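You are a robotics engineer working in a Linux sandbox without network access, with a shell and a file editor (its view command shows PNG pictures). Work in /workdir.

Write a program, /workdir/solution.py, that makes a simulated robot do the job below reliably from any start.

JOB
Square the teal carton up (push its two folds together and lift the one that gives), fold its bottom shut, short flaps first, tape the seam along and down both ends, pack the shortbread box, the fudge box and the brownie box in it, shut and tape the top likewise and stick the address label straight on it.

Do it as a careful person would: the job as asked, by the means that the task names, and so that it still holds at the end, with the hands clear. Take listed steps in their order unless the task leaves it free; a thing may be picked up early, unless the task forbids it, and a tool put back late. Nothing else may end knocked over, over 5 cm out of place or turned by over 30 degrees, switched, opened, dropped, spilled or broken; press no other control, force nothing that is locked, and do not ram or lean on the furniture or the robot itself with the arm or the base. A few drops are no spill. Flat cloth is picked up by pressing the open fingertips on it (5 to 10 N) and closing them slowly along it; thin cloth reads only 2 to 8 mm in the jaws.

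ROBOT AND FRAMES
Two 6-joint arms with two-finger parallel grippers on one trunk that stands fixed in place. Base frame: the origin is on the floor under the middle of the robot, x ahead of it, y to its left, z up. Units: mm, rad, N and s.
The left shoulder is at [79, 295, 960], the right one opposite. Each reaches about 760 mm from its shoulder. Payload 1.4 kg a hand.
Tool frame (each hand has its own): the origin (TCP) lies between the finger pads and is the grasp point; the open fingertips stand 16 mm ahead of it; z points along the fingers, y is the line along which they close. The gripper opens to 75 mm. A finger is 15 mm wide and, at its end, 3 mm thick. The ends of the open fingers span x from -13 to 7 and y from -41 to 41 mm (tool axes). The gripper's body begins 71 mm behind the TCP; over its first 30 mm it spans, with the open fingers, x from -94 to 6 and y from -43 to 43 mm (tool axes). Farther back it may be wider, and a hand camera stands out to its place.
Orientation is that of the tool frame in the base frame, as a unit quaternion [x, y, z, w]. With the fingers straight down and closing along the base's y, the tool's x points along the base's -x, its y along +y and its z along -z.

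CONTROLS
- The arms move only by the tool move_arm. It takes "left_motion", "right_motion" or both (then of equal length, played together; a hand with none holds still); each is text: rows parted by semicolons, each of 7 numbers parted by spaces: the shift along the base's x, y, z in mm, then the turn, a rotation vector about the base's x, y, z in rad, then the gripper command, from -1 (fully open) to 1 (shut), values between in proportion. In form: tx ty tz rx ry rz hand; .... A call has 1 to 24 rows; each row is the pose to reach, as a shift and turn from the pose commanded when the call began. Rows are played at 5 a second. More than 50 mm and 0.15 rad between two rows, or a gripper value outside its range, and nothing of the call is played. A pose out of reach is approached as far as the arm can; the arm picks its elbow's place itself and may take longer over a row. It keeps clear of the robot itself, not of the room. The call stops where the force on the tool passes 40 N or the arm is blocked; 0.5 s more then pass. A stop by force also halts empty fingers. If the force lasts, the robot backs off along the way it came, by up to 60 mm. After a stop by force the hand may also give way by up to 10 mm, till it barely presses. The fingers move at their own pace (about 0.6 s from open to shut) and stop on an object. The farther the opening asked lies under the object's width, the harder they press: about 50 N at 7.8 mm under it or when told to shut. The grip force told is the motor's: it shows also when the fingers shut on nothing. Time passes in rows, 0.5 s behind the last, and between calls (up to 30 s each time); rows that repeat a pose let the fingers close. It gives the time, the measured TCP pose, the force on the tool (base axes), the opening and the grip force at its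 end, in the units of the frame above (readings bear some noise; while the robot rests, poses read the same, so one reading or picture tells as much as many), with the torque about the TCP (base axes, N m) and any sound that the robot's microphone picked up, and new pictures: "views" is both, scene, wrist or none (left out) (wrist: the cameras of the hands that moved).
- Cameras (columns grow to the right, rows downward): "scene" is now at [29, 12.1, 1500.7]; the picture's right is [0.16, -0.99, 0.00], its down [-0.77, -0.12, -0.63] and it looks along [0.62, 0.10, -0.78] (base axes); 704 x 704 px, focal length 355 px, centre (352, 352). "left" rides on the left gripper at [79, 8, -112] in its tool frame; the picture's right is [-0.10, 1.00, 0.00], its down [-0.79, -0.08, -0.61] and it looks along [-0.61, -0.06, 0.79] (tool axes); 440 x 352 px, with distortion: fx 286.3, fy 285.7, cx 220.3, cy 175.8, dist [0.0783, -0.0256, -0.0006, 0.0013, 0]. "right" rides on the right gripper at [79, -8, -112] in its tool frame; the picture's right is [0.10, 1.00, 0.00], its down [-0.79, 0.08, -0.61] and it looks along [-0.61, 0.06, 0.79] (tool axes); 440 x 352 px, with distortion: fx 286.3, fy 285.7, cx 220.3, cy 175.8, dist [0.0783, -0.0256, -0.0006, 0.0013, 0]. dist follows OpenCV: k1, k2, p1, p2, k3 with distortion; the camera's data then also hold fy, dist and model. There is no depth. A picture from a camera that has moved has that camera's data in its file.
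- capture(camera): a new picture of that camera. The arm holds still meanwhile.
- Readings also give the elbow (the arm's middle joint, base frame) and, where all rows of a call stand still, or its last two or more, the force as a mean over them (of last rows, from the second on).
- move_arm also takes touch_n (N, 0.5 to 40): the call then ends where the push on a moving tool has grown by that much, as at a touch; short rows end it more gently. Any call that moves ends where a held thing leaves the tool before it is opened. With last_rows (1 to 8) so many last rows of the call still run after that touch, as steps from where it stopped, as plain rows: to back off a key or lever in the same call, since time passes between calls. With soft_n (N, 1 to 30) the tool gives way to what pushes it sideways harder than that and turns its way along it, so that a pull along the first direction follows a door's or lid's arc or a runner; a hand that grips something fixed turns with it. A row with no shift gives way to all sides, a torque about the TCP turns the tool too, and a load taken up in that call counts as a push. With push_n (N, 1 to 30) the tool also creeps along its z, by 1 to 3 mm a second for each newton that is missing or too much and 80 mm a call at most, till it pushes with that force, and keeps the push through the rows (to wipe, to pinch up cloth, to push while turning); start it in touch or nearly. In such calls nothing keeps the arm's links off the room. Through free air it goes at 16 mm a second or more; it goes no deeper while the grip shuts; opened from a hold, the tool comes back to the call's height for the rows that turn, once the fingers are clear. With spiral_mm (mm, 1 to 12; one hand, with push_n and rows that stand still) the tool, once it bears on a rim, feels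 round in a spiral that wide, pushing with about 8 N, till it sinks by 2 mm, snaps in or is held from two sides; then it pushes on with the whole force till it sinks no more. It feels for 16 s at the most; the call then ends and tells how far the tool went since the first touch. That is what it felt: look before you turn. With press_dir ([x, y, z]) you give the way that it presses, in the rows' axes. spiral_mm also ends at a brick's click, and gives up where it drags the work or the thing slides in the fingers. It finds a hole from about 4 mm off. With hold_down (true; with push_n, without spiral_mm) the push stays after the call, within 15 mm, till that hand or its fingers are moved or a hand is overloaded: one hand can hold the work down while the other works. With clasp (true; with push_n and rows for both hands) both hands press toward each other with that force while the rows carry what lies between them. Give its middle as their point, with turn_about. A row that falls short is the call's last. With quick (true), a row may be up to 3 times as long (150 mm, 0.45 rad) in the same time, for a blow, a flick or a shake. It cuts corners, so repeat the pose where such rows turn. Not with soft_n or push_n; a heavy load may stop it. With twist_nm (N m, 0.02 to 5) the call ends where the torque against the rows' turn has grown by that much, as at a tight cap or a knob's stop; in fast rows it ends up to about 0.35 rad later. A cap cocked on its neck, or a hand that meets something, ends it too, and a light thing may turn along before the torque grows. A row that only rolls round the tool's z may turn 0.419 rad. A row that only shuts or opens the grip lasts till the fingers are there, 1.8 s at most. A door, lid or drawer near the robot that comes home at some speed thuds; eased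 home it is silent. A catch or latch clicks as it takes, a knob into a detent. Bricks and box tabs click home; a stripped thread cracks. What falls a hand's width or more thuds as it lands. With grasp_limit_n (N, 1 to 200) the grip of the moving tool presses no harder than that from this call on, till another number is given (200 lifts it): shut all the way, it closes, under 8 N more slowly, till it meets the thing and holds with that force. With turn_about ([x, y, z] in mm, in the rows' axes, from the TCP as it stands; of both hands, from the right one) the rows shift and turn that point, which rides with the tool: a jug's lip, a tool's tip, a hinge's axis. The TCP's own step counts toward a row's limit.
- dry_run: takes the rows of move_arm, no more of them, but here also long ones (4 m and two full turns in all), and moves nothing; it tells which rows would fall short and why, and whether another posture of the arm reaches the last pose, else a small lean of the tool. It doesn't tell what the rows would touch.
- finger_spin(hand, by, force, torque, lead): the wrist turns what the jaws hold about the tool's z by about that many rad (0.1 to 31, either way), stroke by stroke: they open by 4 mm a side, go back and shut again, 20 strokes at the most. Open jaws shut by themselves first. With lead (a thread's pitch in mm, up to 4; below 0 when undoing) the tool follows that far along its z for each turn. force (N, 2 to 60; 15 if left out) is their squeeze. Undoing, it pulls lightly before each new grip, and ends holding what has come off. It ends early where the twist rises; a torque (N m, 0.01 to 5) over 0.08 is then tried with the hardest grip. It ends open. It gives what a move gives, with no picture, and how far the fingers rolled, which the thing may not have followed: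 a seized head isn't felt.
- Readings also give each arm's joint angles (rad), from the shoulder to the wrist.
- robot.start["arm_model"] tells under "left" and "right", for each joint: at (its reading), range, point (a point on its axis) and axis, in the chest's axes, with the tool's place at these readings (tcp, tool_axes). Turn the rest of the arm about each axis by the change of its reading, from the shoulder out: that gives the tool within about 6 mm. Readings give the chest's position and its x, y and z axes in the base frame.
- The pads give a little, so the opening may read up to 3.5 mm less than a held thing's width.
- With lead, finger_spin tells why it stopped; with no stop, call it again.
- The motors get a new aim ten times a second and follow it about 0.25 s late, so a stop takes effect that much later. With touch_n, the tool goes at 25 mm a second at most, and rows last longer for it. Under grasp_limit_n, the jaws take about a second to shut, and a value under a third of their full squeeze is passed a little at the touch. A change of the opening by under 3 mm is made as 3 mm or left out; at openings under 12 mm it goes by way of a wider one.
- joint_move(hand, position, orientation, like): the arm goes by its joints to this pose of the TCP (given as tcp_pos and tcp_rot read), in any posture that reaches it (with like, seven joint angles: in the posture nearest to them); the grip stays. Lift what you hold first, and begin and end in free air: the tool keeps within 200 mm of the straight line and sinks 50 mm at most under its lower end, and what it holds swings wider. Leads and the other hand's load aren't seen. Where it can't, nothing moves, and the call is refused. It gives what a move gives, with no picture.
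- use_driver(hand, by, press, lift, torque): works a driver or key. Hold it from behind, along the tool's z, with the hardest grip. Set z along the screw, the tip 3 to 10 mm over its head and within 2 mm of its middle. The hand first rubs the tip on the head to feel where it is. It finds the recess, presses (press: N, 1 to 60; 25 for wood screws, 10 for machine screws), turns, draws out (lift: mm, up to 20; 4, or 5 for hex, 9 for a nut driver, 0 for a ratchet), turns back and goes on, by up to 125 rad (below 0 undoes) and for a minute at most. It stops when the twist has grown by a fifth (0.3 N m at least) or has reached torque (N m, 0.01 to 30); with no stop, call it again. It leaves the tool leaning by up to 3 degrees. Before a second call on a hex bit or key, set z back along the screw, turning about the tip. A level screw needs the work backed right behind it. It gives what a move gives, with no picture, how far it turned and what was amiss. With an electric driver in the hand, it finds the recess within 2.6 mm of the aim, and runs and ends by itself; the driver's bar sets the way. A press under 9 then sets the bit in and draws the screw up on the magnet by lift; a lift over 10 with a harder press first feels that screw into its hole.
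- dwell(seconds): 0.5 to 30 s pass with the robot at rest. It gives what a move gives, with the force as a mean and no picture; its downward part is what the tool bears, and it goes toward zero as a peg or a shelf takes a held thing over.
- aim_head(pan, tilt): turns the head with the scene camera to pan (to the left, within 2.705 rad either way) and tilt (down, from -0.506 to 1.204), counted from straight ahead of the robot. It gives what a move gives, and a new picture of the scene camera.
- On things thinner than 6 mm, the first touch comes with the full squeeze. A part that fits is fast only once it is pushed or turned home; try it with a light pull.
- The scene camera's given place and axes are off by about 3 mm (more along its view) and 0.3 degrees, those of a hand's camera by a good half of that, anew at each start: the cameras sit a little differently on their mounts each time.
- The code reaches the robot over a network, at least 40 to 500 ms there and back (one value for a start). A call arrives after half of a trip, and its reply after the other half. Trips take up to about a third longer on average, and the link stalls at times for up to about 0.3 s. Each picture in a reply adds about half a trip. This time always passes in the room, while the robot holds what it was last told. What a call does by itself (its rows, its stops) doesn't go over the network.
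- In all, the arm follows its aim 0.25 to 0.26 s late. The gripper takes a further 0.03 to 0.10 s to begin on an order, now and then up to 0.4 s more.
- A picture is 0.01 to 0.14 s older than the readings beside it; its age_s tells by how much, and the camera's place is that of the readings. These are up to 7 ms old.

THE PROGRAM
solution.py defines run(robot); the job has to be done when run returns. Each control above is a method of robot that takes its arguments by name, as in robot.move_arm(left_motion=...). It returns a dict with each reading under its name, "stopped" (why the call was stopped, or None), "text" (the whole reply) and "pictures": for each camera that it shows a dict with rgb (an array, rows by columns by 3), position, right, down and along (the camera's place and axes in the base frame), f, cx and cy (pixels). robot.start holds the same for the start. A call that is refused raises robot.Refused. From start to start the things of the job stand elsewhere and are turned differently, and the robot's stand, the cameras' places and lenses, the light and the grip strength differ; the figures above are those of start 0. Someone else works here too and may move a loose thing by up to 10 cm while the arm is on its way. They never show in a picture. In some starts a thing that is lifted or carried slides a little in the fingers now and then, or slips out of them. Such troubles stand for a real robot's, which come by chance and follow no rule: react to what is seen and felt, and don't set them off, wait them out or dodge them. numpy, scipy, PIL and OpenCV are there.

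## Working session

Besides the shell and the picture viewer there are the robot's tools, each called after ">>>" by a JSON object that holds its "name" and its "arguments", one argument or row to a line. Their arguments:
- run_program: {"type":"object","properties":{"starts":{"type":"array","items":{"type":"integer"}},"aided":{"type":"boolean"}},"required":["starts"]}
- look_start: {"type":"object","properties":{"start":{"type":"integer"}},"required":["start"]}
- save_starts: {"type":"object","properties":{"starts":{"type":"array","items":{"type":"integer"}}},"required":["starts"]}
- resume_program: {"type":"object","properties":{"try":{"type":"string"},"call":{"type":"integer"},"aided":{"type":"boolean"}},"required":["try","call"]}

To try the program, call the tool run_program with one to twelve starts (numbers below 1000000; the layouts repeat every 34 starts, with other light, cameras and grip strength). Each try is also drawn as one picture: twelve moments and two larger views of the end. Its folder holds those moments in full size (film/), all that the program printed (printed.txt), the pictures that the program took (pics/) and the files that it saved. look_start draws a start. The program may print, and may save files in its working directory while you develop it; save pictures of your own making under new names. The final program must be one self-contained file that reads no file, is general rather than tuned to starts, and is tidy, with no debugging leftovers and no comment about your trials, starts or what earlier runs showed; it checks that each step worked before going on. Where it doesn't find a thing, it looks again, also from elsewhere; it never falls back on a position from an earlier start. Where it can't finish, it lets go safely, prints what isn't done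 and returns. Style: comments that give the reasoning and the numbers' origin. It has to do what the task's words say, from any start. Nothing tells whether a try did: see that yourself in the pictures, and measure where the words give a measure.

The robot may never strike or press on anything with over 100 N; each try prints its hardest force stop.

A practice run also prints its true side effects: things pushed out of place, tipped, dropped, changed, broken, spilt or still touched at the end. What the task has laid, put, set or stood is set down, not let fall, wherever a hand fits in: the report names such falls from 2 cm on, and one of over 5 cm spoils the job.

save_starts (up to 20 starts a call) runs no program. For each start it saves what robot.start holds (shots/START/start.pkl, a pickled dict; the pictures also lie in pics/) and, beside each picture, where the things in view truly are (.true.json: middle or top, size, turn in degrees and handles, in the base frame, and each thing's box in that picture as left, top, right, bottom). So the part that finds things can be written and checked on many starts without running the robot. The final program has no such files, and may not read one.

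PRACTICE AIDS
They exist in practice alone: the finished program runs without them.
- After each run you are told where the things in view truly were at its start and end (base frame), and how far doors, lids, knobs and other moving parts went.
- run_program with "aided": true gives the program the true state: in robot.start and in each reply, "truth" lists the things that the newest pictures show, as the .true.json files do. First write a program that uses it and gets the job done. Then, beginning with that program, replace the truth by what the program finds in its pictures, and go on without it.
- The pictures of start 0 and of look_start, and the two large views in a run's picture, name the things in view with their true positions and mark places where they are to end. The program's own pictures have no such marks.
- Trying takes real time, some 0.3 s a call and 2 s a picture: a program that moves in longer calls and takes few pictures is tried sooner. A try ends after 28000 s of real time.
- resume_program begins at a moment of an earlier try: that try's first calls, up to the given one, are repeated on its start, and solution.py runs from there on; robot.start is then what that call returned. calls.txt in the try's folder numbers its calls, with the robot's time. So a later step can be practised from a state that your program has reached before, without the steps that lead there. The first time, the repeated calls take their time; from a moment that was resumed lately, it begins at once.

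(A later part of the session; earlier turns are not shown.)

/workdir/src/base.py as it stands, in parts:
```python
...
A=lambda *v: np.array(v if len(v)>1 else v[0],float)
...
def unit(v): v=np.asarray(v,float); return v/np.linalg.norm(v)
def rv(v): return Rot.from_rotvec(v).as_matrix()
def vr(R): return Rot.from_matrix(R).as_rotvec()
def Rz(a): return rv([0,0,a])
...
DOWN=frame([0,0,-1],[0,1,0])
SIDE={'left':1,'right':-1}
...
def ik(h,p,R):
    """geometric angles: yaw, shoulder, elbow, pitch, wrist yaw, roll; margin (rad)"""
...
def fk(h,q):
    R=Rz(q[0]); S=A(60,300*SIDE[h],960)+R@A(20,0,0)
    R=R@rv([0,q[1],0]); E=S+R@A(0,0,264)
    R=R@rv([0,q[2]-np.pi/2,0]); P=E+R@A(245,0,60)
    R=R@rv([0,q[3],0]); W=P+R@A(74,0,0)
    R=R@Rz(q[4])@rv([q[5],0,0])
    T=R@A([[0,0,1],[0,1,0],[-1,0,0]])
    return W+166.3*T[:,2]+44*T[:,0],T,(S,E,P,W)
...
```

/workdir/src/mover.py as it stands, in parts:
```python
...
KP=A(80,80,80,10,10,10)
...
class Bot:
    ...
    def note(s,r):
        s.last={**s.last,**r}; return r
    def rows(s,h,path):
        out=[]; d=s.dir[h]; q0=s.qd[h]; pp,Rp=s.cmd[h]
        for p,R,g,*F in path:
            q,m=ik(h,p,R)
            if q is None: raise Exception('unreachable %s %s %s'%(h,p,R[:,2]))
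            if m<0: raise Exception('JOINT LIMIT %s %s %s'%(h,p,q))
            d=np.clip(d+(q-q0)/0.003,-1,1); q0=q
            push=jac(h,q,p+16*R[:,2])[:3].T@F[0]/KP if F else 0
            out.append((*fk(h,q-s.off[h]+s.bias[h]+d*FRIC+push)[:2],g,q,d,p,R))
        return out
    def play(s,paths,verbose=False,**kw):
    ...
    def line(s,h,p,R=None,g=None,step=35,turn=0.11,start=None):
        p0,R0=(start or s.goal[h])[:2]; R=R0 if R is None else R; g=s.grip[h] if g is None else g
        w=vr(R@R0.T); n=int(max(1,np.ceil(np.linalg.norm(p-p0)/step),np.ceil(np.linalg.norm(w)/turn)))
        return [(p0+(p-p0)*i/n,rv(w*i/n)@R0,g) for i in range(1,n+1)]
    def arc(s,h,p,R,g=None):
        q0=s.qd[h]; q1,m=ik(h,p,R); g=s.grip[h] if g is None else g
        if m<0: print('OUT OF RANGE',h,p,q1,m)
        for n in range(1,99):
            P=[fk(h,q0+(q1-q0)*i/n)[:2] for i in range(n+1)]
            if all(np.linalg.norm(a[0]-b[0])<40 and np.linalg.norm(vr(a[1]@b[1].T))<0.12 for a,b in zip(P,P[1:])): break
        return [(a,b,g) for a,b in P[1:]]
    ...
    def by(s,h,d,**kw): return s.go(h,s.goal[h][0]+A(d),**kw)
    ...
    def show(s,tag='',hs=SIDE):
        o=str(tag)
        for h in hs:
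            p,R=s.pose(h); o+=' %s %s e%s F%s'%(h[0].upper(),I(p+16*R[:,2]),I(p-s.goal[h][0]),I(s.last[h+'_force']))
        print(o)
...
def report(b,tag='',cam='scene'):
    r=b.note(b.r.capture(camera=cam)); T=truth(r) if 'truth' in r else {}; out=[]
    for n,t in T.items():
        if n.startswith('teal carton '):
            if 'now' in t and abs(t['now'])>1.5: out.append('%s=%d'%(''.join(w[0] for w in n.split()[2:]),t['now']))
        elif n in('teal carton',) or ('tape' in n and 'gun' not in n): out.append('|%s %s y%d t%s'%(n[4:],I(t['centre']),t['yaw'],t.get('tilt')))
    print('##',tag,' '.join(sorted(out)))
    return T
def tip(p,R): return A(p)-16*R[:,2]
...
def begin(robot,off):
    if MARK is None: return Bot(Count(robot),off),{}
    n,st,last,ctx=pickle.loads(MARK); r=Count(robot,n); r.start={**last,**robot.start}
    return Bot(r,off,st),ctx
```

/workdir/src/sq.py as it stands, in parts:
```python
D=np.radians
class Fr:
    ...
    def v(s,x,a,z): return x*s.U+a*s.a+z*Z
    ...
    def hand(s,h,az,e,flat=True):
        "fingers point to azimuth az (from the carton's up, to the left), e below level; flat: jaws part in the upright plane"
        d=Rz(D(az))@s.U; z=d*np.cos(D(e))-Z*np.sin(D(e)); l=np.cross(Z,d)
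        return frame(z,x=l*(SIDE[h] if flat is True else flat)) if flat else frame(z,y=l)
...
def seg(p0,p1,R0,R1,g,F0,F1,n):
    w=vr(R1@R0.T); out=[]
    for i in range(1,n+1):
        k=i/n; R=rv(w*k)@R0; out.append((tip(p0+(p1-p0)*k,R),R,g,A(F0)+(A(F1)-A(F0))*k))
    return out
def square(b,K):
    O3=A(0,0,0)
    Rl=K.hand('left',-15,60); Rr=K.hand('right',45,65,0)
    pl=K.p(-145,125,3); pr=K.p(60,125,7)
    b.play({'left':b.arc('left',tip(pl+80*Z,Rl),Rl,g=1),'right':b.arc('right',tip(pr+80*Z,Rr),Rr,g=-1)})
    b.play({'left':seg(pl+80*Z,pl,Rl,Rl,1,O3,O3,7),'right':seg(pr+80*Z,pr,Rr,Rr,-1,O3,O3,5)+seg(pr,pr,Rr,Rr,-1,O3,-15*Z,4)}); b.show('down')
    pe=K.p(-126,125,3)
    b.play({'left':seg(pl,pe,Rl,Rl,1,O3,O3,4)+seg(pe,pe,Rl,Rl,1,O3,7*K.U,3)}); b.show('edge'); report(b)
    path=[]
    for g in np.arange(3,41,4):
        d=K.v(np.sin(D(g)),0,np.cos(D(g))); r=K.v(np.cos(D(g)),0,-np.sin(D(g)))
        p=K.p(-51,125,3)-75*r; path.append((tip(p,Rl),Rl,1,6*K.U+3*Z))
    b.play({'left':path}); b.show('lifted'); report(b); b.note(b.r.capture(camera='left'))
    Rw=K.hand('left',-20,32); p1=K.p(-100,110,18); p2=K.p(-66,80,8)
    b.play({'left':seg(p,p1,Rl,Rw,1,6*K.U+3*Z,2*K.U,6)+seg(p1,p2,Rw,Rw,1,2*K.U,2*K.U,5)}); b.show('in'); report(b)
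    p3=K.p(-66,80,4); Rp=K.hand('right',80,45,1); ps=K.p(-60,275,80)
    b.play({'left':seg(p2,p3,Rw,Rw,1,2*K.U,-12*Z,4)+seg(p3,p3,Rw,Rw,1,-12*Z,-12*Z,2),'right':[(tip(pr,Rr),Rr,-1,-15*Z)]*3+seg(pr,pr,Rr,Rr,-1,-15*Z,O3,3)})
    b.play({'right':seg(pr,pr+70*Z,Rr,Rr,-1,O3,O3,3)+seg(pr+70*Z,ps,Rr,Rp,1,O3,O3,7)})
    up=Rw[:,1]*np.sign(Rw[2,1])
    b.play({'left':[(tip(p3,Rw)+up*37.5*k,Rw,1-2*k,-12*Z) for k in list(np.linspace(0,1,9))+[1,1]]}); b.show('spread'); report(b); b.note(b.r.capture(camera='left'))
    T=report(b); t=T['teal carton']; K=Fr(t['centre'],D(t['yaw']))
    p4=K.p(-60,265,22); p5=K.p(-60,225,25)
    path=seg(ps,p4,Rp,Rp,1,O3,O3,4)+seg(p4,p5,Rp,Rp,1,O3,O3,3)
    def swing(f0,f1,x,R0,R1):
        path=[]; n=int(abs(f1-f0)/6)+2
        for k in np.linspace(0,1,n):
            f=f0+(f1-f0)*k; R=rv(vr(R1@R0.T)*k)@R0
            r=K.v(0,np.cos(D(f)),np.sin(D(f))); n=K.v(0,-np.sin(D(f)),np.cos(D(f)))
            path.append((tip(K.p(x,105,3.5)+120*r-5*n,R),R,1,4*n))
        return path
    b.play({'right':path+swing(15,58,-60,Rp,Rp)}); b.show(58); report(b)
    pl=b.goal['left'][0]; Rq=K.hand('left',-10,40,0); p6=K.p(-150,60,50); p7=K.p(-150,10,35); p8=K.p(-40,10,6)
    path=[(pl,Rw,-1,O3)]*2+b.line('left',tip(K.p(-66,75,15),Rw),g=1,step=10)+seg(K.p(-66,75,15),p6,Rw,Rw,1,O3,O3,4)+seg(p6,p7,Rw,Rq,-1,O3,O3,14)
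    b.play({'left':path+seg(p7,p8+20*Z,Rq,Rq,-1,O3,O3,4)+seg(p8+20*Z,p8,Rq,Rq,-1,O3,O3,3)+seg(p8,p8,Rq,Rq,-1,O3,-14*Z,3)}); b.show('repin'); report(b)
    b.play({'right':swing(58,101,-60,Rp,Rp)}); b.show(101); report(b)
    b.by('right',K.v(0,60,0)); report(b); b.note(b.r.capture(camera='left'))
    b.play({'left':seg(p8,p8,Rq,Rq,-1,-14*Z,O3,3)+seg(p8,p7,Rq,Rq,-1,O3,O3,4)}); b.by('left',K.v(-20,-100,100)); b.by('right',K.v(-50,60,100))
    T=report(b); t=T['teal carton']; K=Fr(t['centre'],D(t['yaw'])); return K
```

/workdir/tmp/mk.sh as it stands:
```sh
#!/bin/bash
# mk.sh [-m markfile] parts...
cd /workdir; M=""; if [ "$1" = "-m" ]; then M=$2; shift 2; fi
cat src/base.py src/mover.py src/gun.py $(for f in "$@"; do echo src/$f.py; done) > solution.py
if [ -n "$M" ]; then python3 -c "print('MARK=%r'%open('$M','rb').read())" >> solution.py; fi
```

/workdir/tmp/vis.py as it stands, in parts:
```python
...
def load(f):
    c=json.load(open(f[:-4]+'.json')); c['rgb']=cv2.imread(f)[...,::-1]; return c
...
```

>>> {"name": "run_program", "arguments": {
  "starts": [24],
  "aided": true
}}

```text
start 24: the program crashed; ended at 46 s after 29 calls; force stops 0; side effects: none; picture: runs/020_start24/film.png
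truly, at the start (base frame, mm): teal carton middle [475.0, -55.0, 742.0], turned -90.0 degrees; shortbread box middle [335.0, 226.0, 759.0], turned 105.0 degrees; teal carton inside top [430.0, -55.0, 818.0], turned -90.0 degrees; fudge box middle [483.0, 241.0, 756.0], turned 157.0 degrees; brownie box middle [641.0, -105.0, 758.0], turned -86.0 degrees; address label middle [593.0, 195.0, 815.0], turned -90.0 degrees; teal carton back bottom flap middle [386.0, -205.0, 751.0], turned to 0.0 degrees (shut 90.0, open 0.0); teal carton front bottom flap middle [386.0, -55.0, 742.0], turned to 0.0 degrees (shut 90.0, open 0.0); teal carton left bottom flap middle [390.0, -25.0, 748.0], turned to 0.0 degrees (shut 90.0, open 0.0); teal carton back wall middle [475.0, -205.0, 751.0], turned to 178.0 degrees (shut 90.0, open 0.0); swirl lollipop middle [448.0, 408.0, 779.0], turned -90.0 degrees; peppermint stick middle [401.0, 408.0, 772.0], turned 0.0 degrees; teal carton left wall middle [475.0, -25.0, 748.0], turned to 2.0 degrees (shut 90.0, open 0.0); teal carton back top flap middle [564.0, -205.0, 751.0], turned to 0.0 degrees (shut 90.0, open 0.0); green-dotted tree biscuit middle [555.0, 386.0, 783.0], turned 0.0 degrees; label feeder middle [631.0, 195.0, 777.0], turned -90.0 degrees
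truly, at the end (base frame, mm): shortbread box middle [335.0, 226.0, 759.0], turned 105.0 degrees; teal carton inside top [540.0, 71.0, 877.0], turned -145.0 degrees; fudge box middle [483.0, 241.0, 756.0], turned 157.0 degrees; brownie box middle [721.0, -100.0, 758.0], turned -92.0 degrees; address label middle [593.0, 195.0, 815.0], turned -90.0 degrees; teal carton back bottom flap middle [407.0, 35.0, 776.0], turned to -1.0 degrees (shut 90.0, open 0.0); teal carton back wall middle [459.0, -37.0, 773.0], turned to 178.0 degrees (shut 90.0, open 0.0); teal carton front bottom flap middle [528.0, 120.0, 805.0], turned to 1.8 degrees (shut 90.0, open 0.0); teal carton left bottom flap middle [553.0, 132.0, 818.0], turned to -1.3 degrees (shut 90.0, open 0.0); teal carton left wall middle [602.0, 63.0, 815.0], turned to 2.0 degrees (shut 90.0, open 0.0); teal carton right top flap middle [485.0, -122.0, 757.0], turned to 1.2 degrees (shut 90.0, open 0.0); teal carton back top flap middle [510.0, -110.0, 771.0], turned to -1.2 degrees (shut 90.0, open 0.0); red tape gun middle [507.0, -428.0, 769.0], turned 1.0 degrees; teal carton front top flap middle [631.0, -25.0, 799.0], turned to 0.9 degrees (shut 90.0, open 0.0); teal carton left top flap middle [651.0, -6.0, 813.0], turned to -0.5 degrees (shut 90.0, open 0.0); label feeder middle [631.0, 195.0, 777.0], turned -90.0 degrees
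truly, parts that move: teal carton back bottom flap turns from 90 (shut) to 0 (open) degrees: 0 at the start, -13.8 to 0.3 on the way, -1 at the end; teal carton front bottom flap turns from 90 (shut) to 0 (open) degrees: 0 at the start, -0.2 to 1.9 on the way, 1.8 at the end; teal carton left bottom flap turns from 90 (shut) to 0 (open) degrees: 0 at the start, -1.5 to 0 on the way, -1.3 at the end; teal carton back wall turns from 90 (shut) to 0 (open) degrees: 178 at the start, 165.8 to 178 on the way, 178 at the end; teal carton left wall turns from 90 (shut) to 0 (open) degrees: 2 at the start, 2 to 14.2 on the way, 2 at the end; teal carton back top flap turns from 90 (shut) to 0 (open) degrees: 0 at the start, -2.3 to 0.4 on the way, -1.2 at the end; teal carton front top flap turns from 90 (shut) to 0 (open) degrees: 0 at the start, 0 to 2.7 on the way, 0.9 at the end; teal carton left top flap turns from 90 (shut) to 0 (open) degrees: 0 at the start, -2.1 to 0.4 on the way, -0.5 at the end
down L 327,-179,743 e-3,1,0 F0,2,0 R 532,-181,755 e-2,-2,8 F-7,0,22
edge L 355,-179,746 e6,1,3 F-8,5,0 R 532,-181,755 e-3,-1,8 F-3,-1,21
##  bw=178 lw=2 | carton 475,-55,745 y-90 t2
STOP 
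TEXT left hand out of reach, approached as far as the arm can: row 8 (row 8: the arm would meet the other arm; short by 5.0 mm and 0.0 rad)
lifted L 360,-180,774 e0,0,0 F-6,1,-5 R 533,-181,756 e-1,-1,9 F-3,-2,22
##  bbf=-13 btf=-2 bw=178 ftf=2 ltf=-2 lw=2 | carton 476,-55,747 y-90 t3
STOP 
TEXT left hand out of reach, approached as far as the arm can: row 1 (row 1: the arm would meet the other arm; short by 32.0 mm and 0.105 rad)
in L 360,-180,775 e0,0,0 F-6,2,-5 R 533,-181,756 e-1,-1,9 F-3,-2,22
##  bbf=-13 btf=-2 bw=178 ftf=2 ltf=-2 lw=2
spread L 437,-130,773 e10,12,-3 F-3,0,2 R 415,-331,820 e0,-1,0 F-4,3,1
##  bbf=-1 bw=177 lw=2
##  bbf=-1 bw=177 lw=2 | carton 573,-39,772 y-93 t15
58 L 438,-128,772 e10,14,-4 F-2,-1,4 R 504,-204,842 e0,4,-1 F-1,-4,-4
##  bw=165 fbf=1 lw=14 rbf=-9 | carton 556,23,777 y-86 t15
STOP stopped in row 18 (left hand): the arm was blocked (hand on something outside); the commanded pose is now the 
repin L 572,-49,794 e0,0,0 F0,0,1 R 496,-193,846 e-8,15,3 F0,0,0
##  btf=-1 bw=178 fbf=1 lw=2 | carton 628,60,804 y-113 t15
101 L 570,-48,792 e-2,1,-2 F0,0,-1 R 495,-110,850 e-12,12,-12 F-3,-2,0
##  btf=-1 bw=178 fbf=1 lw=2 | carton 628,60,804 y-113 t15
##  btf=-1 bw=178 fbf=1 lw=2 | carton 628,60,804 y-113 t15
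##  bw=178 fbf=1 lw=2
Traceback (most recent call last):
  File "solution.py", line 282, in run
    K=square(b,K)
  File "solution.py", line 278, in square
    T=report(b); t=T['teal carton']; K=Fr(t['centre'],D(t['yaw'])); return K
                   ~^^^^^^^^^^^^^^^
KeyError: 'teal carton'
```

```bash
cd /workdir; cat > src/e8.py <<'EOF'
def run(robot):
    b,_=begin(robot,None); rng=np.random.default_rng(1); K=Fr((0,0),D(-90)); out=[]
    def rnd(h,p):
        for i in range(99):
            R=K.hand(h,rng.uniform(-70,20)*SIDE[h],rng.uniform(10,90),0)@Rz(rng.uniform(-2,2))
            if all(ik(h,x,R)[1]>0.1 for x in p): return R
    def txt(h,P): p0,R0=b.cmd[h]; return ';'.join(' '.join('%.4f'%v for v in (*(p-p0),*vr(R@R0.T),1)) for p,R in P)
    b.play({h:b.arc(h,A(330,300*SIDE[h],980),DOWN,g=1) for h in SIDE})
    while len(out)<400:
        pr=A(rng.uniform(300,560),rng.uniform(-200,0),rng.uniform(760,1000)); pe=pr+A(rng.uniform(-150,100),rng.uniform(-60,40),rng.uniform(-100,100)); ps=A(pe[0],pe[1]+400,pe[2])
        Rr=rnd('right',[pr]); Rl=rnd('left',[ps,pe,(ps+pe)/2])
        if Rr is None or Rl is None: continue
        try: r=robot.dry_run(left_motion=txt('left',[(ps,Rl),(ps,Rl),(pe,Rl)]),right_motion=txt('right',[b.cmd['right'],(pr,Rr),(pr,Rr)]))
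        except robot.Refused as e: out.append(None); continue
        out.append((pr,Rr,ps,pe,Rl,r['text']))
    pickle.dump(out,open('dry.pkl','wb'))
    for o in [o for o in out if o][:3]: print(o[-1][:400])
EOF
tmp/mk.sh sq e8
```

```text
(no output)
```

>>> {"name": "run_program", "arguments": {
  "starts": [24],
  "aided": true
}}

```text
start 24: the program ran to its end; ended at 45 s after 401 calls; force stops 0; side effects: none; picture: runs/021_start24/film.png
truly, at the start (base frame, mm): teal carton middle [475.0, -55.0, 742.0], turned -90.0 degrees; shortbread box middle [335.0, 226.0, 759.0], turned 105.0 degrees; teal carton inside top [430.0, -55.0, 818.0], turned -90.0 degrees; fudge box middle [483.0, 241.0, 756.0], turned 157.0 degrees; brownie box middle [641.0, -105.0, 758.0], turned -86.0 degrees; address label middle [593.0, 195.0, 815.0], turned -90.0 degrees; teal carton back bottom flap middle [386.0, -205.0, 751.0], turned to 0.0 degrees (shut 90.0, open 0.0); teal carton front bottom flap middle [386.0, -55.0, 742.0], turned to 0.0 degrees (shut 90.0, open 0.0); teal carton left bottom flap middle [390.0, -25.0, 748.0], turned to 0.0 degrees (shut 90.0, open 0.0); teal carton back wall middle [475.0, -205.0, 751.0], turned to 178.0 degrees (shut 90.0, open 0.0); swirl lollipop middle [448.0, 408.0, 779.0], turned -90.0 degrees; peppermint stick middle [401.0, 408.0, 772.0], turned 0.0 degrees; teal carton left wall middle [475.0, -25.0, 748.0], turned to 2.0 degrees (shut 90.0, open 0.0); teal carton back top flap middle [564.0, -205.0, 751.0], turned to 0.0 degrees (shut 90.0, open 0.0); green-dotted tree biscuit middle [555.0, 386.0, 783.0], turned 0.0 degrees; label feeder middle [631.0, 195.0, 777.0], turned -90.0 degrees
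truly, at the end (base frame, mm): teal carton middle [475.0, -55.0, 742.0], turned -90.0 degrees; shortbread box middle [335.0, 226.0, 759.0], turned 105.0 degrees; teal carton inside top [430.0, -55.0, 818.0], turned -90.0 degrees; fudge box middle [483.0, 241.0, 756.0], turned 157.0 degrees; brownie box middle [641.0, -105.0, 758.0], turned -86.0 degrees; address label middle [593.0, 195.0, 815.0], turned -90.0 degrees; peppermint stick middle [401.0, 408.0, 772.0], turned 0.0 degrees; swirl lollipop middle [448.0, 408.0, 779.0], turned -90.0 degrees; teal carton back bottom flap middle [386.0, -205.0, 751.0], turned to 0.0 degrees (shut 90.0, open 0.0); swirl lollipop middle [448.0, 468.0, 779.0], turned -90.0 degrees; teal carton back wall middle [475.0, -205.0, 751.0], turned to 178.0 degrees (shut 90.0, open 0.0); red-dotted tree biscuit middle [555.0, 342.0, 779.0], turned 0.0 degrees; biscuit holder middle [510.0, 408.0, 755.0], turned -90.0 degrees; green-dotted tree biscuit middle [555.0, 386.0, 783.0], turned 0.0 degrees; gingerbread roof middle [555.0, 430.0, 792.0], turned 0.0 degrees; red tape gun middle [504.0, -428.0, 769.0], turned 5.0 degrees
truly, parts that move: teal carton back bottom flap turns from 90 (shut) to 0 (open) degrees: 0 at the start, 0 to 0 on the way, 0 at the end; teal carton front bottom flap turns from 90 (shut) to 0 (open) degrees: 0 at the start, 0 to 0 on the way, 0 at the end; teal carton left bottom flap turns from 90 (shut) to 0 (open) degrees: 0 at the start, 0 to 0 on the way, 0 at the end; teal carton back wall turns from 90 (shut) to 0 (open) degrees: 178 at the start, 178 to 178 on the way, 178 at the end; teal carton left wall turns from 90 (shut) to 0 (open) degrees: 2 at the start, 2 to 2 on the way, 2 at the end; teal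 carton back top flap turns from 90 (shut) to 0 (open) degrees: 0 at the start, 0 to 0 on the way, 0 at the end
left hand would fall short: row 3 (row 3: the arm would meet the other arm; short by 50.0 mm and 0.0 rad; another posture of the arm reaches the last pose)
every row is in reach
every row is in reach
```

```bash
cd /workdir; cat > tmp/col.py <<'EOF'
exec(open('src/base.py').read())
import re,collections
from scipy.optimize import least_squares
O=[o for o in pickle.load(open('runs/021_start24/dry.pkl','rb')) if o]
S=[];free=[];cnt=collections.Counter()
for pr,Rr,ps,pe,Rl,t in O:
    m=re.match(r'left hand would fall short: row 3 \(row 3: the arm would meet the other arm; short by ([\d.]+) mm',t)
    if m and 'right hand' not in t and float(m[1])<390: S.append((pr,Rr,pe+unit(ps-pe)*float(m[1]),Rl))
    elif t.startswith('every'): free.append((pr,Rr,pe,Rl))
    else: cnt[re.sub(r'[\d.]+','',t)[:90]]+=1
print(len(S),len(free),cnt.most_common(4))
def chain(h,p,R):
    q,_=ik(h,p,R); _,_,(Sh,E,P,W)=fk(h,q); return p,R,Sh,E,P,W
def pts(c,x):
    p,R,Sh,E,P,W=c; k=np.linspace(0,1,7)[:,None]; out=[];rad=[]
    for a,b,r in ((Sh,E,x[0]),(E,P,x[1]),(P,W,x[2]),(W,p+R@A(x[7],0,x[8]),x[3]),(p+R@A(x[7],0,x[8]),p+R@A(x[9],0,x[10]),x[4]),(p+R@A(x[11],0,x[12]),p+R@A(x[13],0,x[14]),x[5]),(p+R@A(x[15],-x[6],x[16]),p+R@A(x[15],x[6],x[16]),x[17])):
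        out.append(a+(b-a)*k); rad+=[r]*7
    return np.vstack(out),A(rad)
def gap(cl,cr,x,arg=False):
    a,ra=pts(cl,x);b,rb=pts(cr,x); d=np.linalg.norm(a[:,None]-b[None],axis=2)-ra[:,None]-rb[None]
    return tuple(int(i)//7 for i in np.unravel_index(d.argmin(),d.shape)) if arg else d.min()
CS=[(chain('left',pl,Rl),chain('right',pr,Rr)) for pr,Rr,pl,Rl in S]; CF=[(chain('left',pl,Rl),chain('right',pr,Rr)) for pr,Rr,pl,Rl in free]
x0=A(55,55,55,55,40,35,30,-44,-80,0,0,0,-116,85,-118,-44,-70,55)
f=lambda x: np.r_[[gap(*c,x) for c in CS],[min(0,gap(*c,x)) for c in CF],(x-x0)*0.1]
r=least_squares(f,x0,loss='soft_l1',f_scale=5,max_nfev=30); print(r.x.round(0)); e=r.fun[:len(CS)]; print(np.percentile(e,[0,5,25,50,75,95,100]),collections.Counter(gap(*c,r.x,True) for c in CS).most_common(9))
EOF
python3 tmp/col.py
```

```text
225 151 [("left hand would fall short: row , ,  (row : the arm would meet the robot's body; short by ", 14), ("left hand would fall short: row  (row : the arm would meet the robot's body; short by  mm ", 5), ("right hand would fall short: row ,  (row : the arm would meet the robot's body; short by  ", 3), ('left hand would fall short: row  (row : the arm would meet the other arm; short by  mm and', 2)]
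[  55.   56.   42.   64.    6.  -23.   49.  -55. -183.   38.   -7.  -37. -179.  145. -113.  -58.  -68.    9.]
[-39.23 -25.15  -6.21   1.04   8.78  30.13  53.51] [((3, 3), 82), ((6, 3), 47), ((3, 6), 30), ((3, 5), 12), ((3, 1), 9), ((5, 3), 8), ((6, 6), 6), ((3, 4), 5), ((4, 6), 5)]
```

```bash
cd /workdir; cat >> tmp/col.py <<'EOF'
EOF
sed -i '/^x0=A/,$d' tmp/col.py; cat >> tmp/col.py <<'EOF'
def sph(c,x):
    p,R,Sh,E,P,W=c; k=np.linspace(0,1,6)[:,None]; H=x[3:].reshape(-1,4)
    return np.vstack([Sh+(E-Sh)*k,E+(P-E)*k,P+(W-P)*k[::2],p+H[:,:3]@R.T]),np.r_[[x[0]]*6,[x[1]]*6,[x[2]]*3,H[:,3]]
def gap(cl,cr,x,arg=False):
    a,ra=sph(cl,x);b,rb=sph(cr,x); d=np.linalg.norm(a[:,None]-b[None],axis=2)-ra[:,None]-rb[None]
    return np.unravel_index(d.argmin(),d.shape) if arg else d.min()
for H in ([[-44,0,-166,60],[-44,0,-120,60],[-44,0,-70,70],[-10,0,-20,40],[80,0,-118,30],[-70,0,-60,40]],[[-44,0,-166,60],[0,0,-166,40],[0,0,-120,50],[0,0,-70,70],[0,0,-20,50],[-44,0,-100,60],[80,0,-118,20]]):
    x0=np.r_[55,55,50,np.ravel(H)].astype(float)
    f=lambda x: np.r_[[gap(*c,x) for c in CS],[min(0,gap(*c,x)) for c in CF],(x-x0)*0.03]
    r=least_squares(f,x0,loss='soft_l1',f_scale=5,max_nfev=60); print(r.x[:3].round(0),r.x[3:].reshape(-1,4).round(0).tolist()); e=r.fun[:len(CS)]; print(np.percentile(e,[0,5,25,50,75,95,100]),collections.Counter(int(i) for c in CS for i in gap(*c,r.x,True)).most_common(12))
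EOF
python3 tmp/col.py | tail -4
```

```text
[51. 53. 62.] [[-55.0, -5.0, -179.0, 66.0], [9.0, -18.0, -117.0, 25.0], [-38.0, -7.0, -112.0, 41.0], [-21.0, 27.0, -29.0, 14.0], [135.0, 15.0, -104.0, -18.0], [-98.0, -3.0, -52.0, -11.0]]
[-49.59 -16.54  -5.85   0.26   9.85  34.95  64.5 ] [(15, 201), (17, 60), (16, 37), (18, 33), (14, 30), (20, 28), (19, 28), (12, 14), (13, 13), (9, 3), (10, 2), (8, 1)]
[35. 44. 70.] [[-24.0, 4.0, -113.0, 54.0], [-11.0, -4.0, -165.0, 24.0], [-18.0, -6.0, -113.0, 30.0], [-28.0, -4.0, -118.0, 42.0], [-165.0, 37.0, -32.0, -26.0], [-153.0, -22.0, -173.0, -19.0], [48.0, 35.0, -127.0, -75.0]]
[-33.61 -23.15  -9.     1.26  12.72  44.04  98.28] [(14, 203), (15, 150), (20, 35), (19, 28), (13, 17), (12, 15), (9, 1), (10, 1)]
```

```bash
cd /workdir; python3 - <<'EOF'
s=open('src/sq.py').read()
s=s[:s.index('def square')]+'''O3=A(0,0,0)
def square(b,K):
    Rl=K.hand('left',-50,58,0); pl=K.p(20,20,7)
    def R_(e): return K.hand('right',0,e)
    def low(p,e,w,F):
        R=R_(e); up=R[:,1]*np.sign(R[2,1]); return (tip(p,R)+up*w/2,R,1-w/37.5,F)
    a=135; p0=K.p(-145,a,3)
    b.play({'left':b.arc('left',tip(pl+80*Z,Rl),Rl,g=-1),'right':b.arc('right',*low(p0+80*Z,75,75,O3)[:2],g=-1)})
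    b.play({'left':seg(pl+80*Z,pl,Rl,Rl,-1,O3,O3,5)+seg(pl,pl,Rl,Rl,-1,O3,-15*Z,4),'right':[low(p0+z*Z,75,75,O3) for z in (65,50,35,20,10,5,0)]}); b.show('down')
    b.play({'right':[low(K.p(x,a,3),75,75,O3) for x in (-140,-135,-130,-125)]+[low(K.p(-125,a,3),75,75,f*K.U) for f in(2,4,6)]}); b.show('edge')
    H=K.p(-50.5,a,9)
    def flap(g): return K.v(np.cos(D(g)),0,-np.sin(D(g))),K.v(np.sin(D(g)),0,np.cos(D(g)))
    path=[]
    for g in np.arange(3,52,4):
        r,n=flap(g); e=75-g*0.45; path.append(low(H-75*r+6*R_(e)[:,2],e,75,(6-g/12)*K.U+3*n))
    b.play({'right':path}); b.show('lifted'); report(b); b.note(b.r.capture(camera='right'))
    r,n=flap(50)
    b.play({'right':[low(H-d*r,50,75,2*n) for d in (62,54,46,38,30,22,18)]+[low(H-18*r,50,w,2*n) for w in (65,55,45,35,25,15,5,0,0,0)]},grasp_limit_n=45); b.show('grip'); print(b.last['right_grip_width']); report(b); b.note(b.r.capture(camera='right'))
    R1=K.hand('left',-70,70,-1); R2=K.hand('left',-70,42,-1); p1=K.p(-20,-78,7)
    path=[low(H-18*flap(g)[0],g,0,O3) for g in (46,42,38,35)]
    b.play({'left':seg(pl,pl,Rl,Rl,-1,-15*Z,O3,3)+seg(pl,pl+40*Z,Rl,Rl,-1,O3,O3,2)+seg(pl+40*Z,p1+40*Z,Rl,R1,1,O3,O3,12)+seg(p1+40*Z,p1,R1,R1,1,O3,O3,4)+seg(p1,p1,R1,R1,1,O3,-4*Z,2),'right':path}); b.show('set'); report(b)
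    for f0,f1 in ((4,30),(34,60),(64,90),(93,102)):
        L=[];Rr=[]
        for f in np.arange(f0,f1+1,3.5):
            r=K.v(0,np.cos(D(f)),np.sin(D(f))); n=K.v(0,-np.sin(D(f)),np.cos(D(f))); R=rv(vr(R2@R1.T)*min(1,f/80))@R1
            L.append((tip(K.p(-20,-105,3.5)+28*r+5*n,R),R,1,-4.7*n))
            p=K.p(-50.5,a-150,3.5)+150*r-18*flap(35)[0]
            Rr.append(low(p,35,0,np.r_[4.7*n,np.cross((p-L[-1][0]-16*R[:,2])/1000,-4.7*n)]))
        b.play({'left':L,'right':Rr}); b.show(f); report(b)
    b.play({'left':b.line('left',b.goal['left'][0]+K.v(0,-40,40),step=8),'right':[low(p,35,0,O3)]}); report(b)
    b.play({'right':[low(p-4*Z,35,0,O3)[:2]+(g,) for g in(0.8,0.5,0.3,0.3)]}); b.by('right',-90*flap(35)[0]); b.by('left',K.v(-50,-60,100)); b.by('right',K.v(0,150,0))
    T=report(b); t=T['teal carton']; K=Fr(t['centre'],D(t['yaw'])); return K
'''
open('src/sq.py','w').write(s)
s=open('src/mover.py').read()
s=s.replace("[:3].T@F[0]/KP","[:len(F[0])].T@F[0]/KP")
open('src/mover.py','w').write(s)
EOF
tmp/mk.sh sq e7
```

```text
(no output)
```

>>> {"name": "run_program", "arguments": {
  "starts": [24],
  "aided": true
}}

```text
start 24: the program ran to its end; ended at 34 s after 27 calls; force stops 0; side effects: none; picture: runs/022_start24/film.png
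truly, at the start (base frame, mm): teal carton middle [475.0, -55.0, 742.0], turned -90.0 degrees; shortbread box middle [335.0, 226.0, 759.0], turned 105.0 degrees; teal carton inside top [430.0, -55.0, 818.0], turned -90.0 degrees; fudge box middle [483.0, 241.0, 756.0], turned 157.0 degrees; brownie box middle [641.0, -105.0, 758.0], turned -86.0 degrees; address label middle [593.0, 195.0, 815.0], turned -90.0 degrees; teal carton back bottom flap middle [386.0, -205.0, 751.0], turned to 0.0 degrees (shut 90.0, open 0.0); teal carton front bottom flap middle [386.0, -55.0, 742.0], turned to 0.0 degrees (shut 90.0, open 0.0); teal carton left bottom flap middle [390.0, -25.0, 748.0], turned to 0.0 degrees (shut 90.0, open 0.0); teal carton back wall middle [475.0, -205.0, 751.0], turned to 178.0 degrees (shut 90.0, open 0.0); swirl lollipop middle [448.0, 408.0, 779.0], turned -90.0 degrees; peppermint stick middle [401.0, 408.0, 772.0], turned 0.0 degrees; teal carton left wall middle [475.0, -25.0, 748.0], turned to 2.0 degrees (shut 90.0, open 0.0); teal carton back top flap middle [564.0, -205.0, 751.0], turned to 0.0 degrees (shut 90.0, open 0.0); green-dotted tree biscuit middle [555.0, 386.0, 783.0], turned 0.0 degrees; label feeder middle [631.0, 195.0, 777.0], turned -90.0 degrees
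truly, at the end (base frame, mm): teal carton middle [485.0, -44.0, 742.0], turned -72.0 degrees; shortbread box middle [335.0, 226.0, 759.0], turned 105.0 degrees; teal carton inside top [443.0, -58.0, 818.0], turned -72.0 degrees; fudge box middle [483.0, 241.0, 756.0], turned 157.0 degrees; brownie box middle [677.0, -82.0, 758.0], turned -89.0 degrees; address label middle [593.0, 195.0, 815.0], turned -90.0 degrees; teal carton back bottom flap middle [447.0, -214.0, 751.0], turned to 0.5 degrees (shut 90.0, open 0.0); teal carton front bottom flap middle [401.0, -72.0, 742.0], turned to 0.0 degrees (shut 90.0, open 0.0); teal carton left bottom flap middle [395.0, -42.0, 748.0], turned to 0.0 degrees (shut 90.0, open 0.0); teal carton left wall middle [476.0, -16.0, 748.0], turned to 2.0 degrees (shut 90.0, open 0.0); red-dotted tree biscuit middle [555.0, 342.0, 779.0], turned 0.0 degrees; swirl lollipop middle [448.0, 408.0, 779.0], turned -90.0 degrees; teal carton back wall middle [532.0, -187.0, 751.0], turned to 178.0 degrees (shut 90.0, open 0.0); label feeder middle [631.0, 195.0, 777.0], turned -90.0 degrees; peppermint stick middle [401.0, 408.0, 772.0], turned 0.0 degrees; teal carton left top flap middle [557.0, 11.0, 748.0], turned to 0.0 degrees (shut 90.0, open 0.0)
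truly, parts that move: teal carton back bottom flap turns from 90 (shut) to 0 (open) degrees: 0 at the start, 0 to 0.5 on the way, 0.5 at the end; teal carton front bottom flap turns from 90 (shut) to 0 (open) degrees: 0 at the start, 0 to 0 on the way, 0 at the end; teal carton left bottom flap turns from 90 (shut) to 0 (open) degrees: 0 at the start, 0 to 0 on the way, 0 at the end; teal carton back wall turns from 90 (shut) to 0 (open) degrees: 178 at the start, 178 to 178 on the way, 178 at the end; teal carton left wall turns from 90 (shut) to 0 (open) degrees: 2 at the start, 2 to 2 on the way, 2 at the end; teal carton back top flap turns from 90 (shut) to 0 (open) degrees: 0 at the start, 0 to 0 on the way, 0 at the end; teal carton left top flap turns from 90 (shut) to 0 (open) degrees: 0 at the start, 0 to 0 on the way, 0 at the end; teal carton front top flap turns from 90 (shut) to 0 (open) degrees: 0 at the start, 0 to 0 on the way, 0 at the end
down L 490,-76,748 e-5,0,2 F3,0,17 R 364,-192,754 e-2,-2,1 F-1,0,4
edge L 490,-76,748 e-5,0,2 F1,1,18 R 388,-190,755 e2,0,3 F-5,1,3
STOP 
TEXT right hand out of reach, approached as far as the arm can: row 1 (row 1: the arm would meet the other arm; short by 21.0 mm and 0.087 rad)
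lifted L 490,-75,748 e-5,0,1 F2,1,19 R 388,-190,755 e0,0,0 F-10,-2,2
##  bw=178 lw=2 | carton 475,-55,742 y-90 t0
STOP 
TEXT right hand out of reach, approached as far as the arm can: row 1 (row 1: the arm would meet the other arm; short by 22.0 mm and 0.122 rad)
grip L 490,-75,748 e-5,1,1 F1,1,18 R 389,-189,756 e0,0,0 F-9,-2,2
75.0
##  bw=178 lw=2 | carton 475,-55,742 y-90 t0
set L 455,24,745 e0,1,-2 F-3,0,7 R 450,-180,777 e39,9,15 F2,1,3
##  bw=178 lw=2 | carton 487,-45,742 y-73 t0
28.5 L 447,26,747 e-8,-2,-14 F5,-2,-2 R 477,-123,881 e65,46,51 F2,1,-6
##  bw=178 lw=2 | carton 486,-44,742 y-72 t0
58.5 L 445,30,764 e-9,-9,-6 F5,-2,-2 R 466,-63,925 e55,52,40 F0,-2,-3
##  bw=178 lw=2 | carton 485,-44,742 y-72 t0
88.5 L 447,40,776 e-7,-14,4 F1,-1,-2 R 454,11,933 e43,52,27 F-3,-5,0
##  bw=178 lw=2 | carton 485,-44,742 y-72 t0
100.0 L 447,43,777 e-7,-16,6 F1,-1,0 R 450,39,924 e39,51,20 F-2,-4,0
##  bw=178 lw=2 | carton 485,-44,742 y-72 t0
##  bw=178 lw=2 | carton 485,-44,742 y-72 t0
##  bw=178 lw=2 | carton 485,-44,742 y-72 t0
MARK sq 27
```

```bash
cd /workdir; sed -i 's/len(out)<400/len(out)<2500/; s/default_rng(1)/default_rng(2)/; s/rng.uniform(-150,100),rng.uniform(-60,40),rng.uniform(-100,100)/rng.uniform(-150,150),rng.uniform(-90,0),rng.uniform(-130,130)/; s/rng.uniform(300,560),rng.uniform(-200,0)/rng.uniform(300,520),rng.uniform(-130,60)/; /for o in \[o for/d' src/e8.py; tmp/mk.sh sq e8; python3 - <<'EOF'
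import pickle,re
O=[o for o in pickle.load(open('/workdir/runs/021_start24/dry.pkl','rb')) if o]
print([re.findall(r'short by ([\d.]+)',o[-1])[0] for o in O if 'other arm' in o[-1]][:30])
EOF
```

```text
['50.0', '180.0', '128.0', '16.0', '103.0', '89.0', '98.0', '20.0', '152.0', '118.0', '133.0', '135.0', '108.0', '199.0', '86.0', '135.0', '94.0', '65.0', '108.0', '45.0', '106.0', '32.0', '200.0', '87.0', '96.0', '11.0', '54.0', '77.0', '119.0', '94.0']
```

>>> {"name": "run_program", "arguments": {
  "starts": [24],
  "aided": true
}}

```text
start 24: the program ran to its end; ended at 271 s after 2501 calls; force stops 0; side effects: none; picture: runs/023_start24/film.png
truly, at the start (base frame, mm): teal carton middle [475.0, -55.0, 742.0], turned -90.0 degrees; shortbread box middle [335.0, 226.0, 759.0], turned 105.0 degrees; teal carton inside top [430.0, -55.0, 818.0], turned -90.0 degrees; fudge box middle [483.0, 241.0, 756.0], turned 157.0 degrees; brownie box middle [641.0, -105.0, 758.0], turned -86.0 degrees; address label middle [593.0, 195.0, 815.0], turned -90.0 degrees; teal carton back bottom flap middle [386.0, -205.0, 751.0], turned to 0.0 degrees (shut 90.0, open 0.0); teal carton front bottom flap middle [386.0, -55.0, 742.0], turned to 0.0 degrees (shut 90.0, open 0.0); teal carton left bottom flap middle [390.0, -25.0, 748.0], turned to 0.0 degrees (shut 90.0, open 0.0); teal carton back wall middle [475.0, -205.0, 751.0], turned to 178.0 degrees (shut 90.0, open 0.0); swirl lollipop middle [448.0, 408.0, 779.0], turned -90.0 degrees; peppermint stick middle [401.0, 408.0, 772.0], turned 0.0 degrees; teal carton left wall middle [475.0, -25.0, 748.0], turned to 2.0 degrees (shut 90.0, open 0.0); teal carton back top flap middle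 [564.0, -205.0, 751.0], turned to 0.0 degrees (shut 90.0, open 0.0); green-dotted tree biscuit middle [555.0, 386.0, 783.0], turned 0.0 degrees; label feeder middle [631.0, 195.0, 777.0], turned -90.0 degrees
truly, at the end (base frame, mm): teal carton middle [475.0, -55.0, 742.0], turned -90.0 degrees; shortbread box middle [335.0, 226.0, 759.0], turned 105.0 degrees; teal carton inside top [430.0, -55.0, 818.0], turned -90.0 degrees; fudge box middle [483.0, 241.0, 756.0], turned 157.0 degrees; brownie box middle [641.0, -105.0, 758.0], turned -86.0 degrees; address label middle [593.0, 195.0, 815.0], turned -90.0 degrees; peppermint stick middle [401.0, 408.0, 772.0], turned 0.0 degrees; swirl lollipop middle [448.0, 408.0, 779.0], turned -90.0 degrees; teal carton back bottom flap middle [386.0, -205.0, 751.0], turned to 0.0 degrees (shut 90.0, open 0.0); swirl lollipop middle [448.0, 468.0, 779.0], turned -90.0 degrees; teal carton back wall middle [475.0, -205.0, 751.0], turned to 178.0 degrees (shut 90.0, open 0.0); red-dotted tree biscuit middle [555.0, 342.0, 779.0], turned 0.0 degrees; biscuit holder middle [510.0, 408.0, 755.0], turned -90.0 degrees; green-dotted tree biscuit middle [555.0, 386.0, 783.0], turned 0.0 degrees; red tape gun middle [504.0, -428.0, 769.0], turned 5.0 degrees; gingerbread roof middle [555.0, 430.0, 792.0], turned 0.0 degrees
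truly, parts that move: teal carton back bottom flap turns from 90 (shut) to 0 (open) degrees: 0 at the start, 0 to 0 on the way, 0 at the end; teal carton front bottom flap turns from 90 (shut) to 0 (open) degrees: 0 at the start, 0 to 0 on the way, 0 at the end; teal carton left bottom flap turns from 90 (shut) to 0 (open) degrees: 0 at the start, 0 to 0 on the way, 0 at the end; teal carton back wall turns from 90 (shut) to 0 (open) degrees: 178 at the start, 178 to 178 on the way, 178 at the end; teal carton left wall turns from 90 (shut) to 0 (open) degrees: 2 at the start, 2 to 2 on the way, 2 at the end; teal carton back top flap turns from 90 (shut) to 0 (open) degrees: 0 at the start, 0 to 0 on the way, 0 at the end
```

```bash
cd /workdir; cat > tmp/col2.py <<'EOF'
exec(open('src/base.py').read())
import re,collections
from scipy.optimize import least_squares
O=[o for r in('021','023') for o in pickle.load(open(f'runs/{r}_start24/dry.pkl','rb')) if o]
S=[];free=[]
for pr,Rr,ps,pe,Rl,t in O:
    m=re.match(r'left hand would fall short: row 3 \(row 3: the arm would meet the other arm; short by ([\d.]+) mm',t)
    if m and 'right hand' not in t and float(m[1])<390:
        S.append((pr,Rr,pe+unit(ps-pe)*float(m[1]),Rl)); free.append((pr,Rr,pe+unit(ps-pe)*(float(m[1])+40),Rl))
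    elif t.startswith('every'): free.append((pr,Rr,pe,Rl))
def frames(h,p,R):
    q,_=ik(h,p,R); _,_,(Sh,E,P,W)=fk(h,q); R0=Rz(q[0])
    R3=R0@rv([0,q[1]+q[2]-np.pi/2,0]); R4=R3@rv([0,q[3],0])
    return [(P,R3),(W,R4),(W,R4@Rz(q[4])),(p,R)]
def pack(L):
    out=[]
    for h in('left','right'):
        F=[frames(h,*(s[2:] if h=='left' else s[:2])) for s in L]
        out.append((A([[f[0] for f in x] for x in F]),A([[f[1] for f in x] for x in F])))
    return out
PS,PF=pack(S),pack(free); print(len(S),len(free))
def world(P,x,link): return [o[:,link]+np.einsum('nkij,kj->nki',R[:,link],x[:,:3]) for o,R in P]
def gaps(P,x,link,jac=False):
    a,b=world(P,x,link); v=a[:,:,None]-b[:,None]; d=np.linalg.norm(v,axis=3)-x[:,3][:,None]-x[:,3][None]
    n=np.arange(len(d)); i,j=np.unravel_index(d.reshape(len(d),-1).argmin(1),d.shape[1:]); g=d[n,i,j]
    if not jac: return g,i,j
    u=v[n,i,j]; u/=np.linalg.norm(u,axis=1)[:,None]; J=np.zeros((len(d),len(x),4))
    J[n,i,:3]+=np.einsum('ni,nij->nj',u,P[0][1][n,link[i]]); J[n,j,:3]-=np.einsum('ni,nij->nj',u,P[1][1][n,link[j]]); J[n,i,3]-=1; J[n,j,3]-=1
    return g,J.reshape(len(d),-1)
def fit(x,link,it=30):
    x=x.copy()
    for k in range(it):
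        g,J=gaps(PS,x,link,True); gf,Jf=gaps(PF,x,link,True); m=gf<0
        g=np.r_[g,gf[m]]; J=np.vstack([J,Jf[m]]); w=1/np.sqrt(1+(g/4)**2)
        x-=0.8*np.linalg.solve(J.T@(J*w[:,None])+2*np.eye(x.size),J.T@(g*w)).reshape(x.shape); x[:,3]=np.maximum(x[:,3],5)
    g=gaps(PS,x,link)[0]; return x,np.abs(g).mean()+np.maximum(0,-gaps(PF,x,link)[0]).mean()
link=np.array([0,0,0,1,1,2,3,3,3,3,3,3]); x=A([[0,0,0,55],[-80,0,-10,50],[-170,0,-30,50],[0,0,0,50],[-40,0,0,50],[0,0,0,50],[-44,0,-120,50],[-44,0,-70,60],[-10,0,-10,30],[80,0,-118,30],[-80,0,-65,40],[-44,0,-166,50]])
x,c=fit(x,link); print(c); rng=np.random.default_rng(0); t0=time.time()
while time.time()-t0<150:
    g,i,j=gaps(PS,x,link); use=np.bincount(np.r_[i,j],minlength=len(x)); x2,l2=x.copy(),link.copy()
    l=rng.integers(4); new=np.r_[rng.normal(0,35,3)+(A(-30,0,-90)+rng.normal(0,30,3) if l==3 else 0),rng.uniform(20,50)]
    if len(x)<18 and rng.random()<0.5: x2=np.vstack([x,new]); l2=np.r_[link,l]
    else: k=rng.choice(len(x),p=(1/(use+5))/(1/(use+5)).sum()); x2[k]=new; l2[k]=l
    x2,c2=fit(x2,l2,10)
    if c2<c-0.02: x,link,c=x2,l2,c2
x,c=fit(x,link); g,i,j=gaps(PS,x,link); use=np.bincount(np.r_[i,j],minlength=len(x))
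print(c,np.percentile(g,[0,1,5,25,50,75,95,99,100]))
for k in np.argsort(link): print(link[k],x[k].round(0),use[k])
pickle.dump((x,link),open('tmp/guard.pkl','wb'))
EOF
python3 tmp/col2.py
```

```text
1959 2715
6.629845443280645
3.7219972841223417 [-17.87 -10.94  -6.42  -2.49   0.05   2.85   9.14  14.93  27.4 ]
0 [-11.  -1.   2.  48.] 81
0 [-68.  -3.   3.  39.] 28
0 [-233.    3.  -12.   80.] 41
0 [ 7. -1. -1. 49.] 217
1 [-23.  -1.  70.  30.] 258
1 [ 0. 25. 88.  7.] 162
1 [ 7. -1. 72. 30.] 1145
2 [ 0. -1. 45. 30.] 175
2 [-11.   0.   4.  32.] 138
2 [ 94. -57.   8.   5.] 126
2 [15. -0.  1. 31.] 293
3 [-84.  34. -66.  10.] 270
3 [-89. -37. -72.   6.] 194
3 [  91.   -0. -119.    9.] 257
3 [ -5.  34. -66.   9.] 148
3 [-4. -5.  7.  9.] 98
3 [-31. -34. -56.   7.] 88
3 [-93. -12. -50.   5.] 199
```

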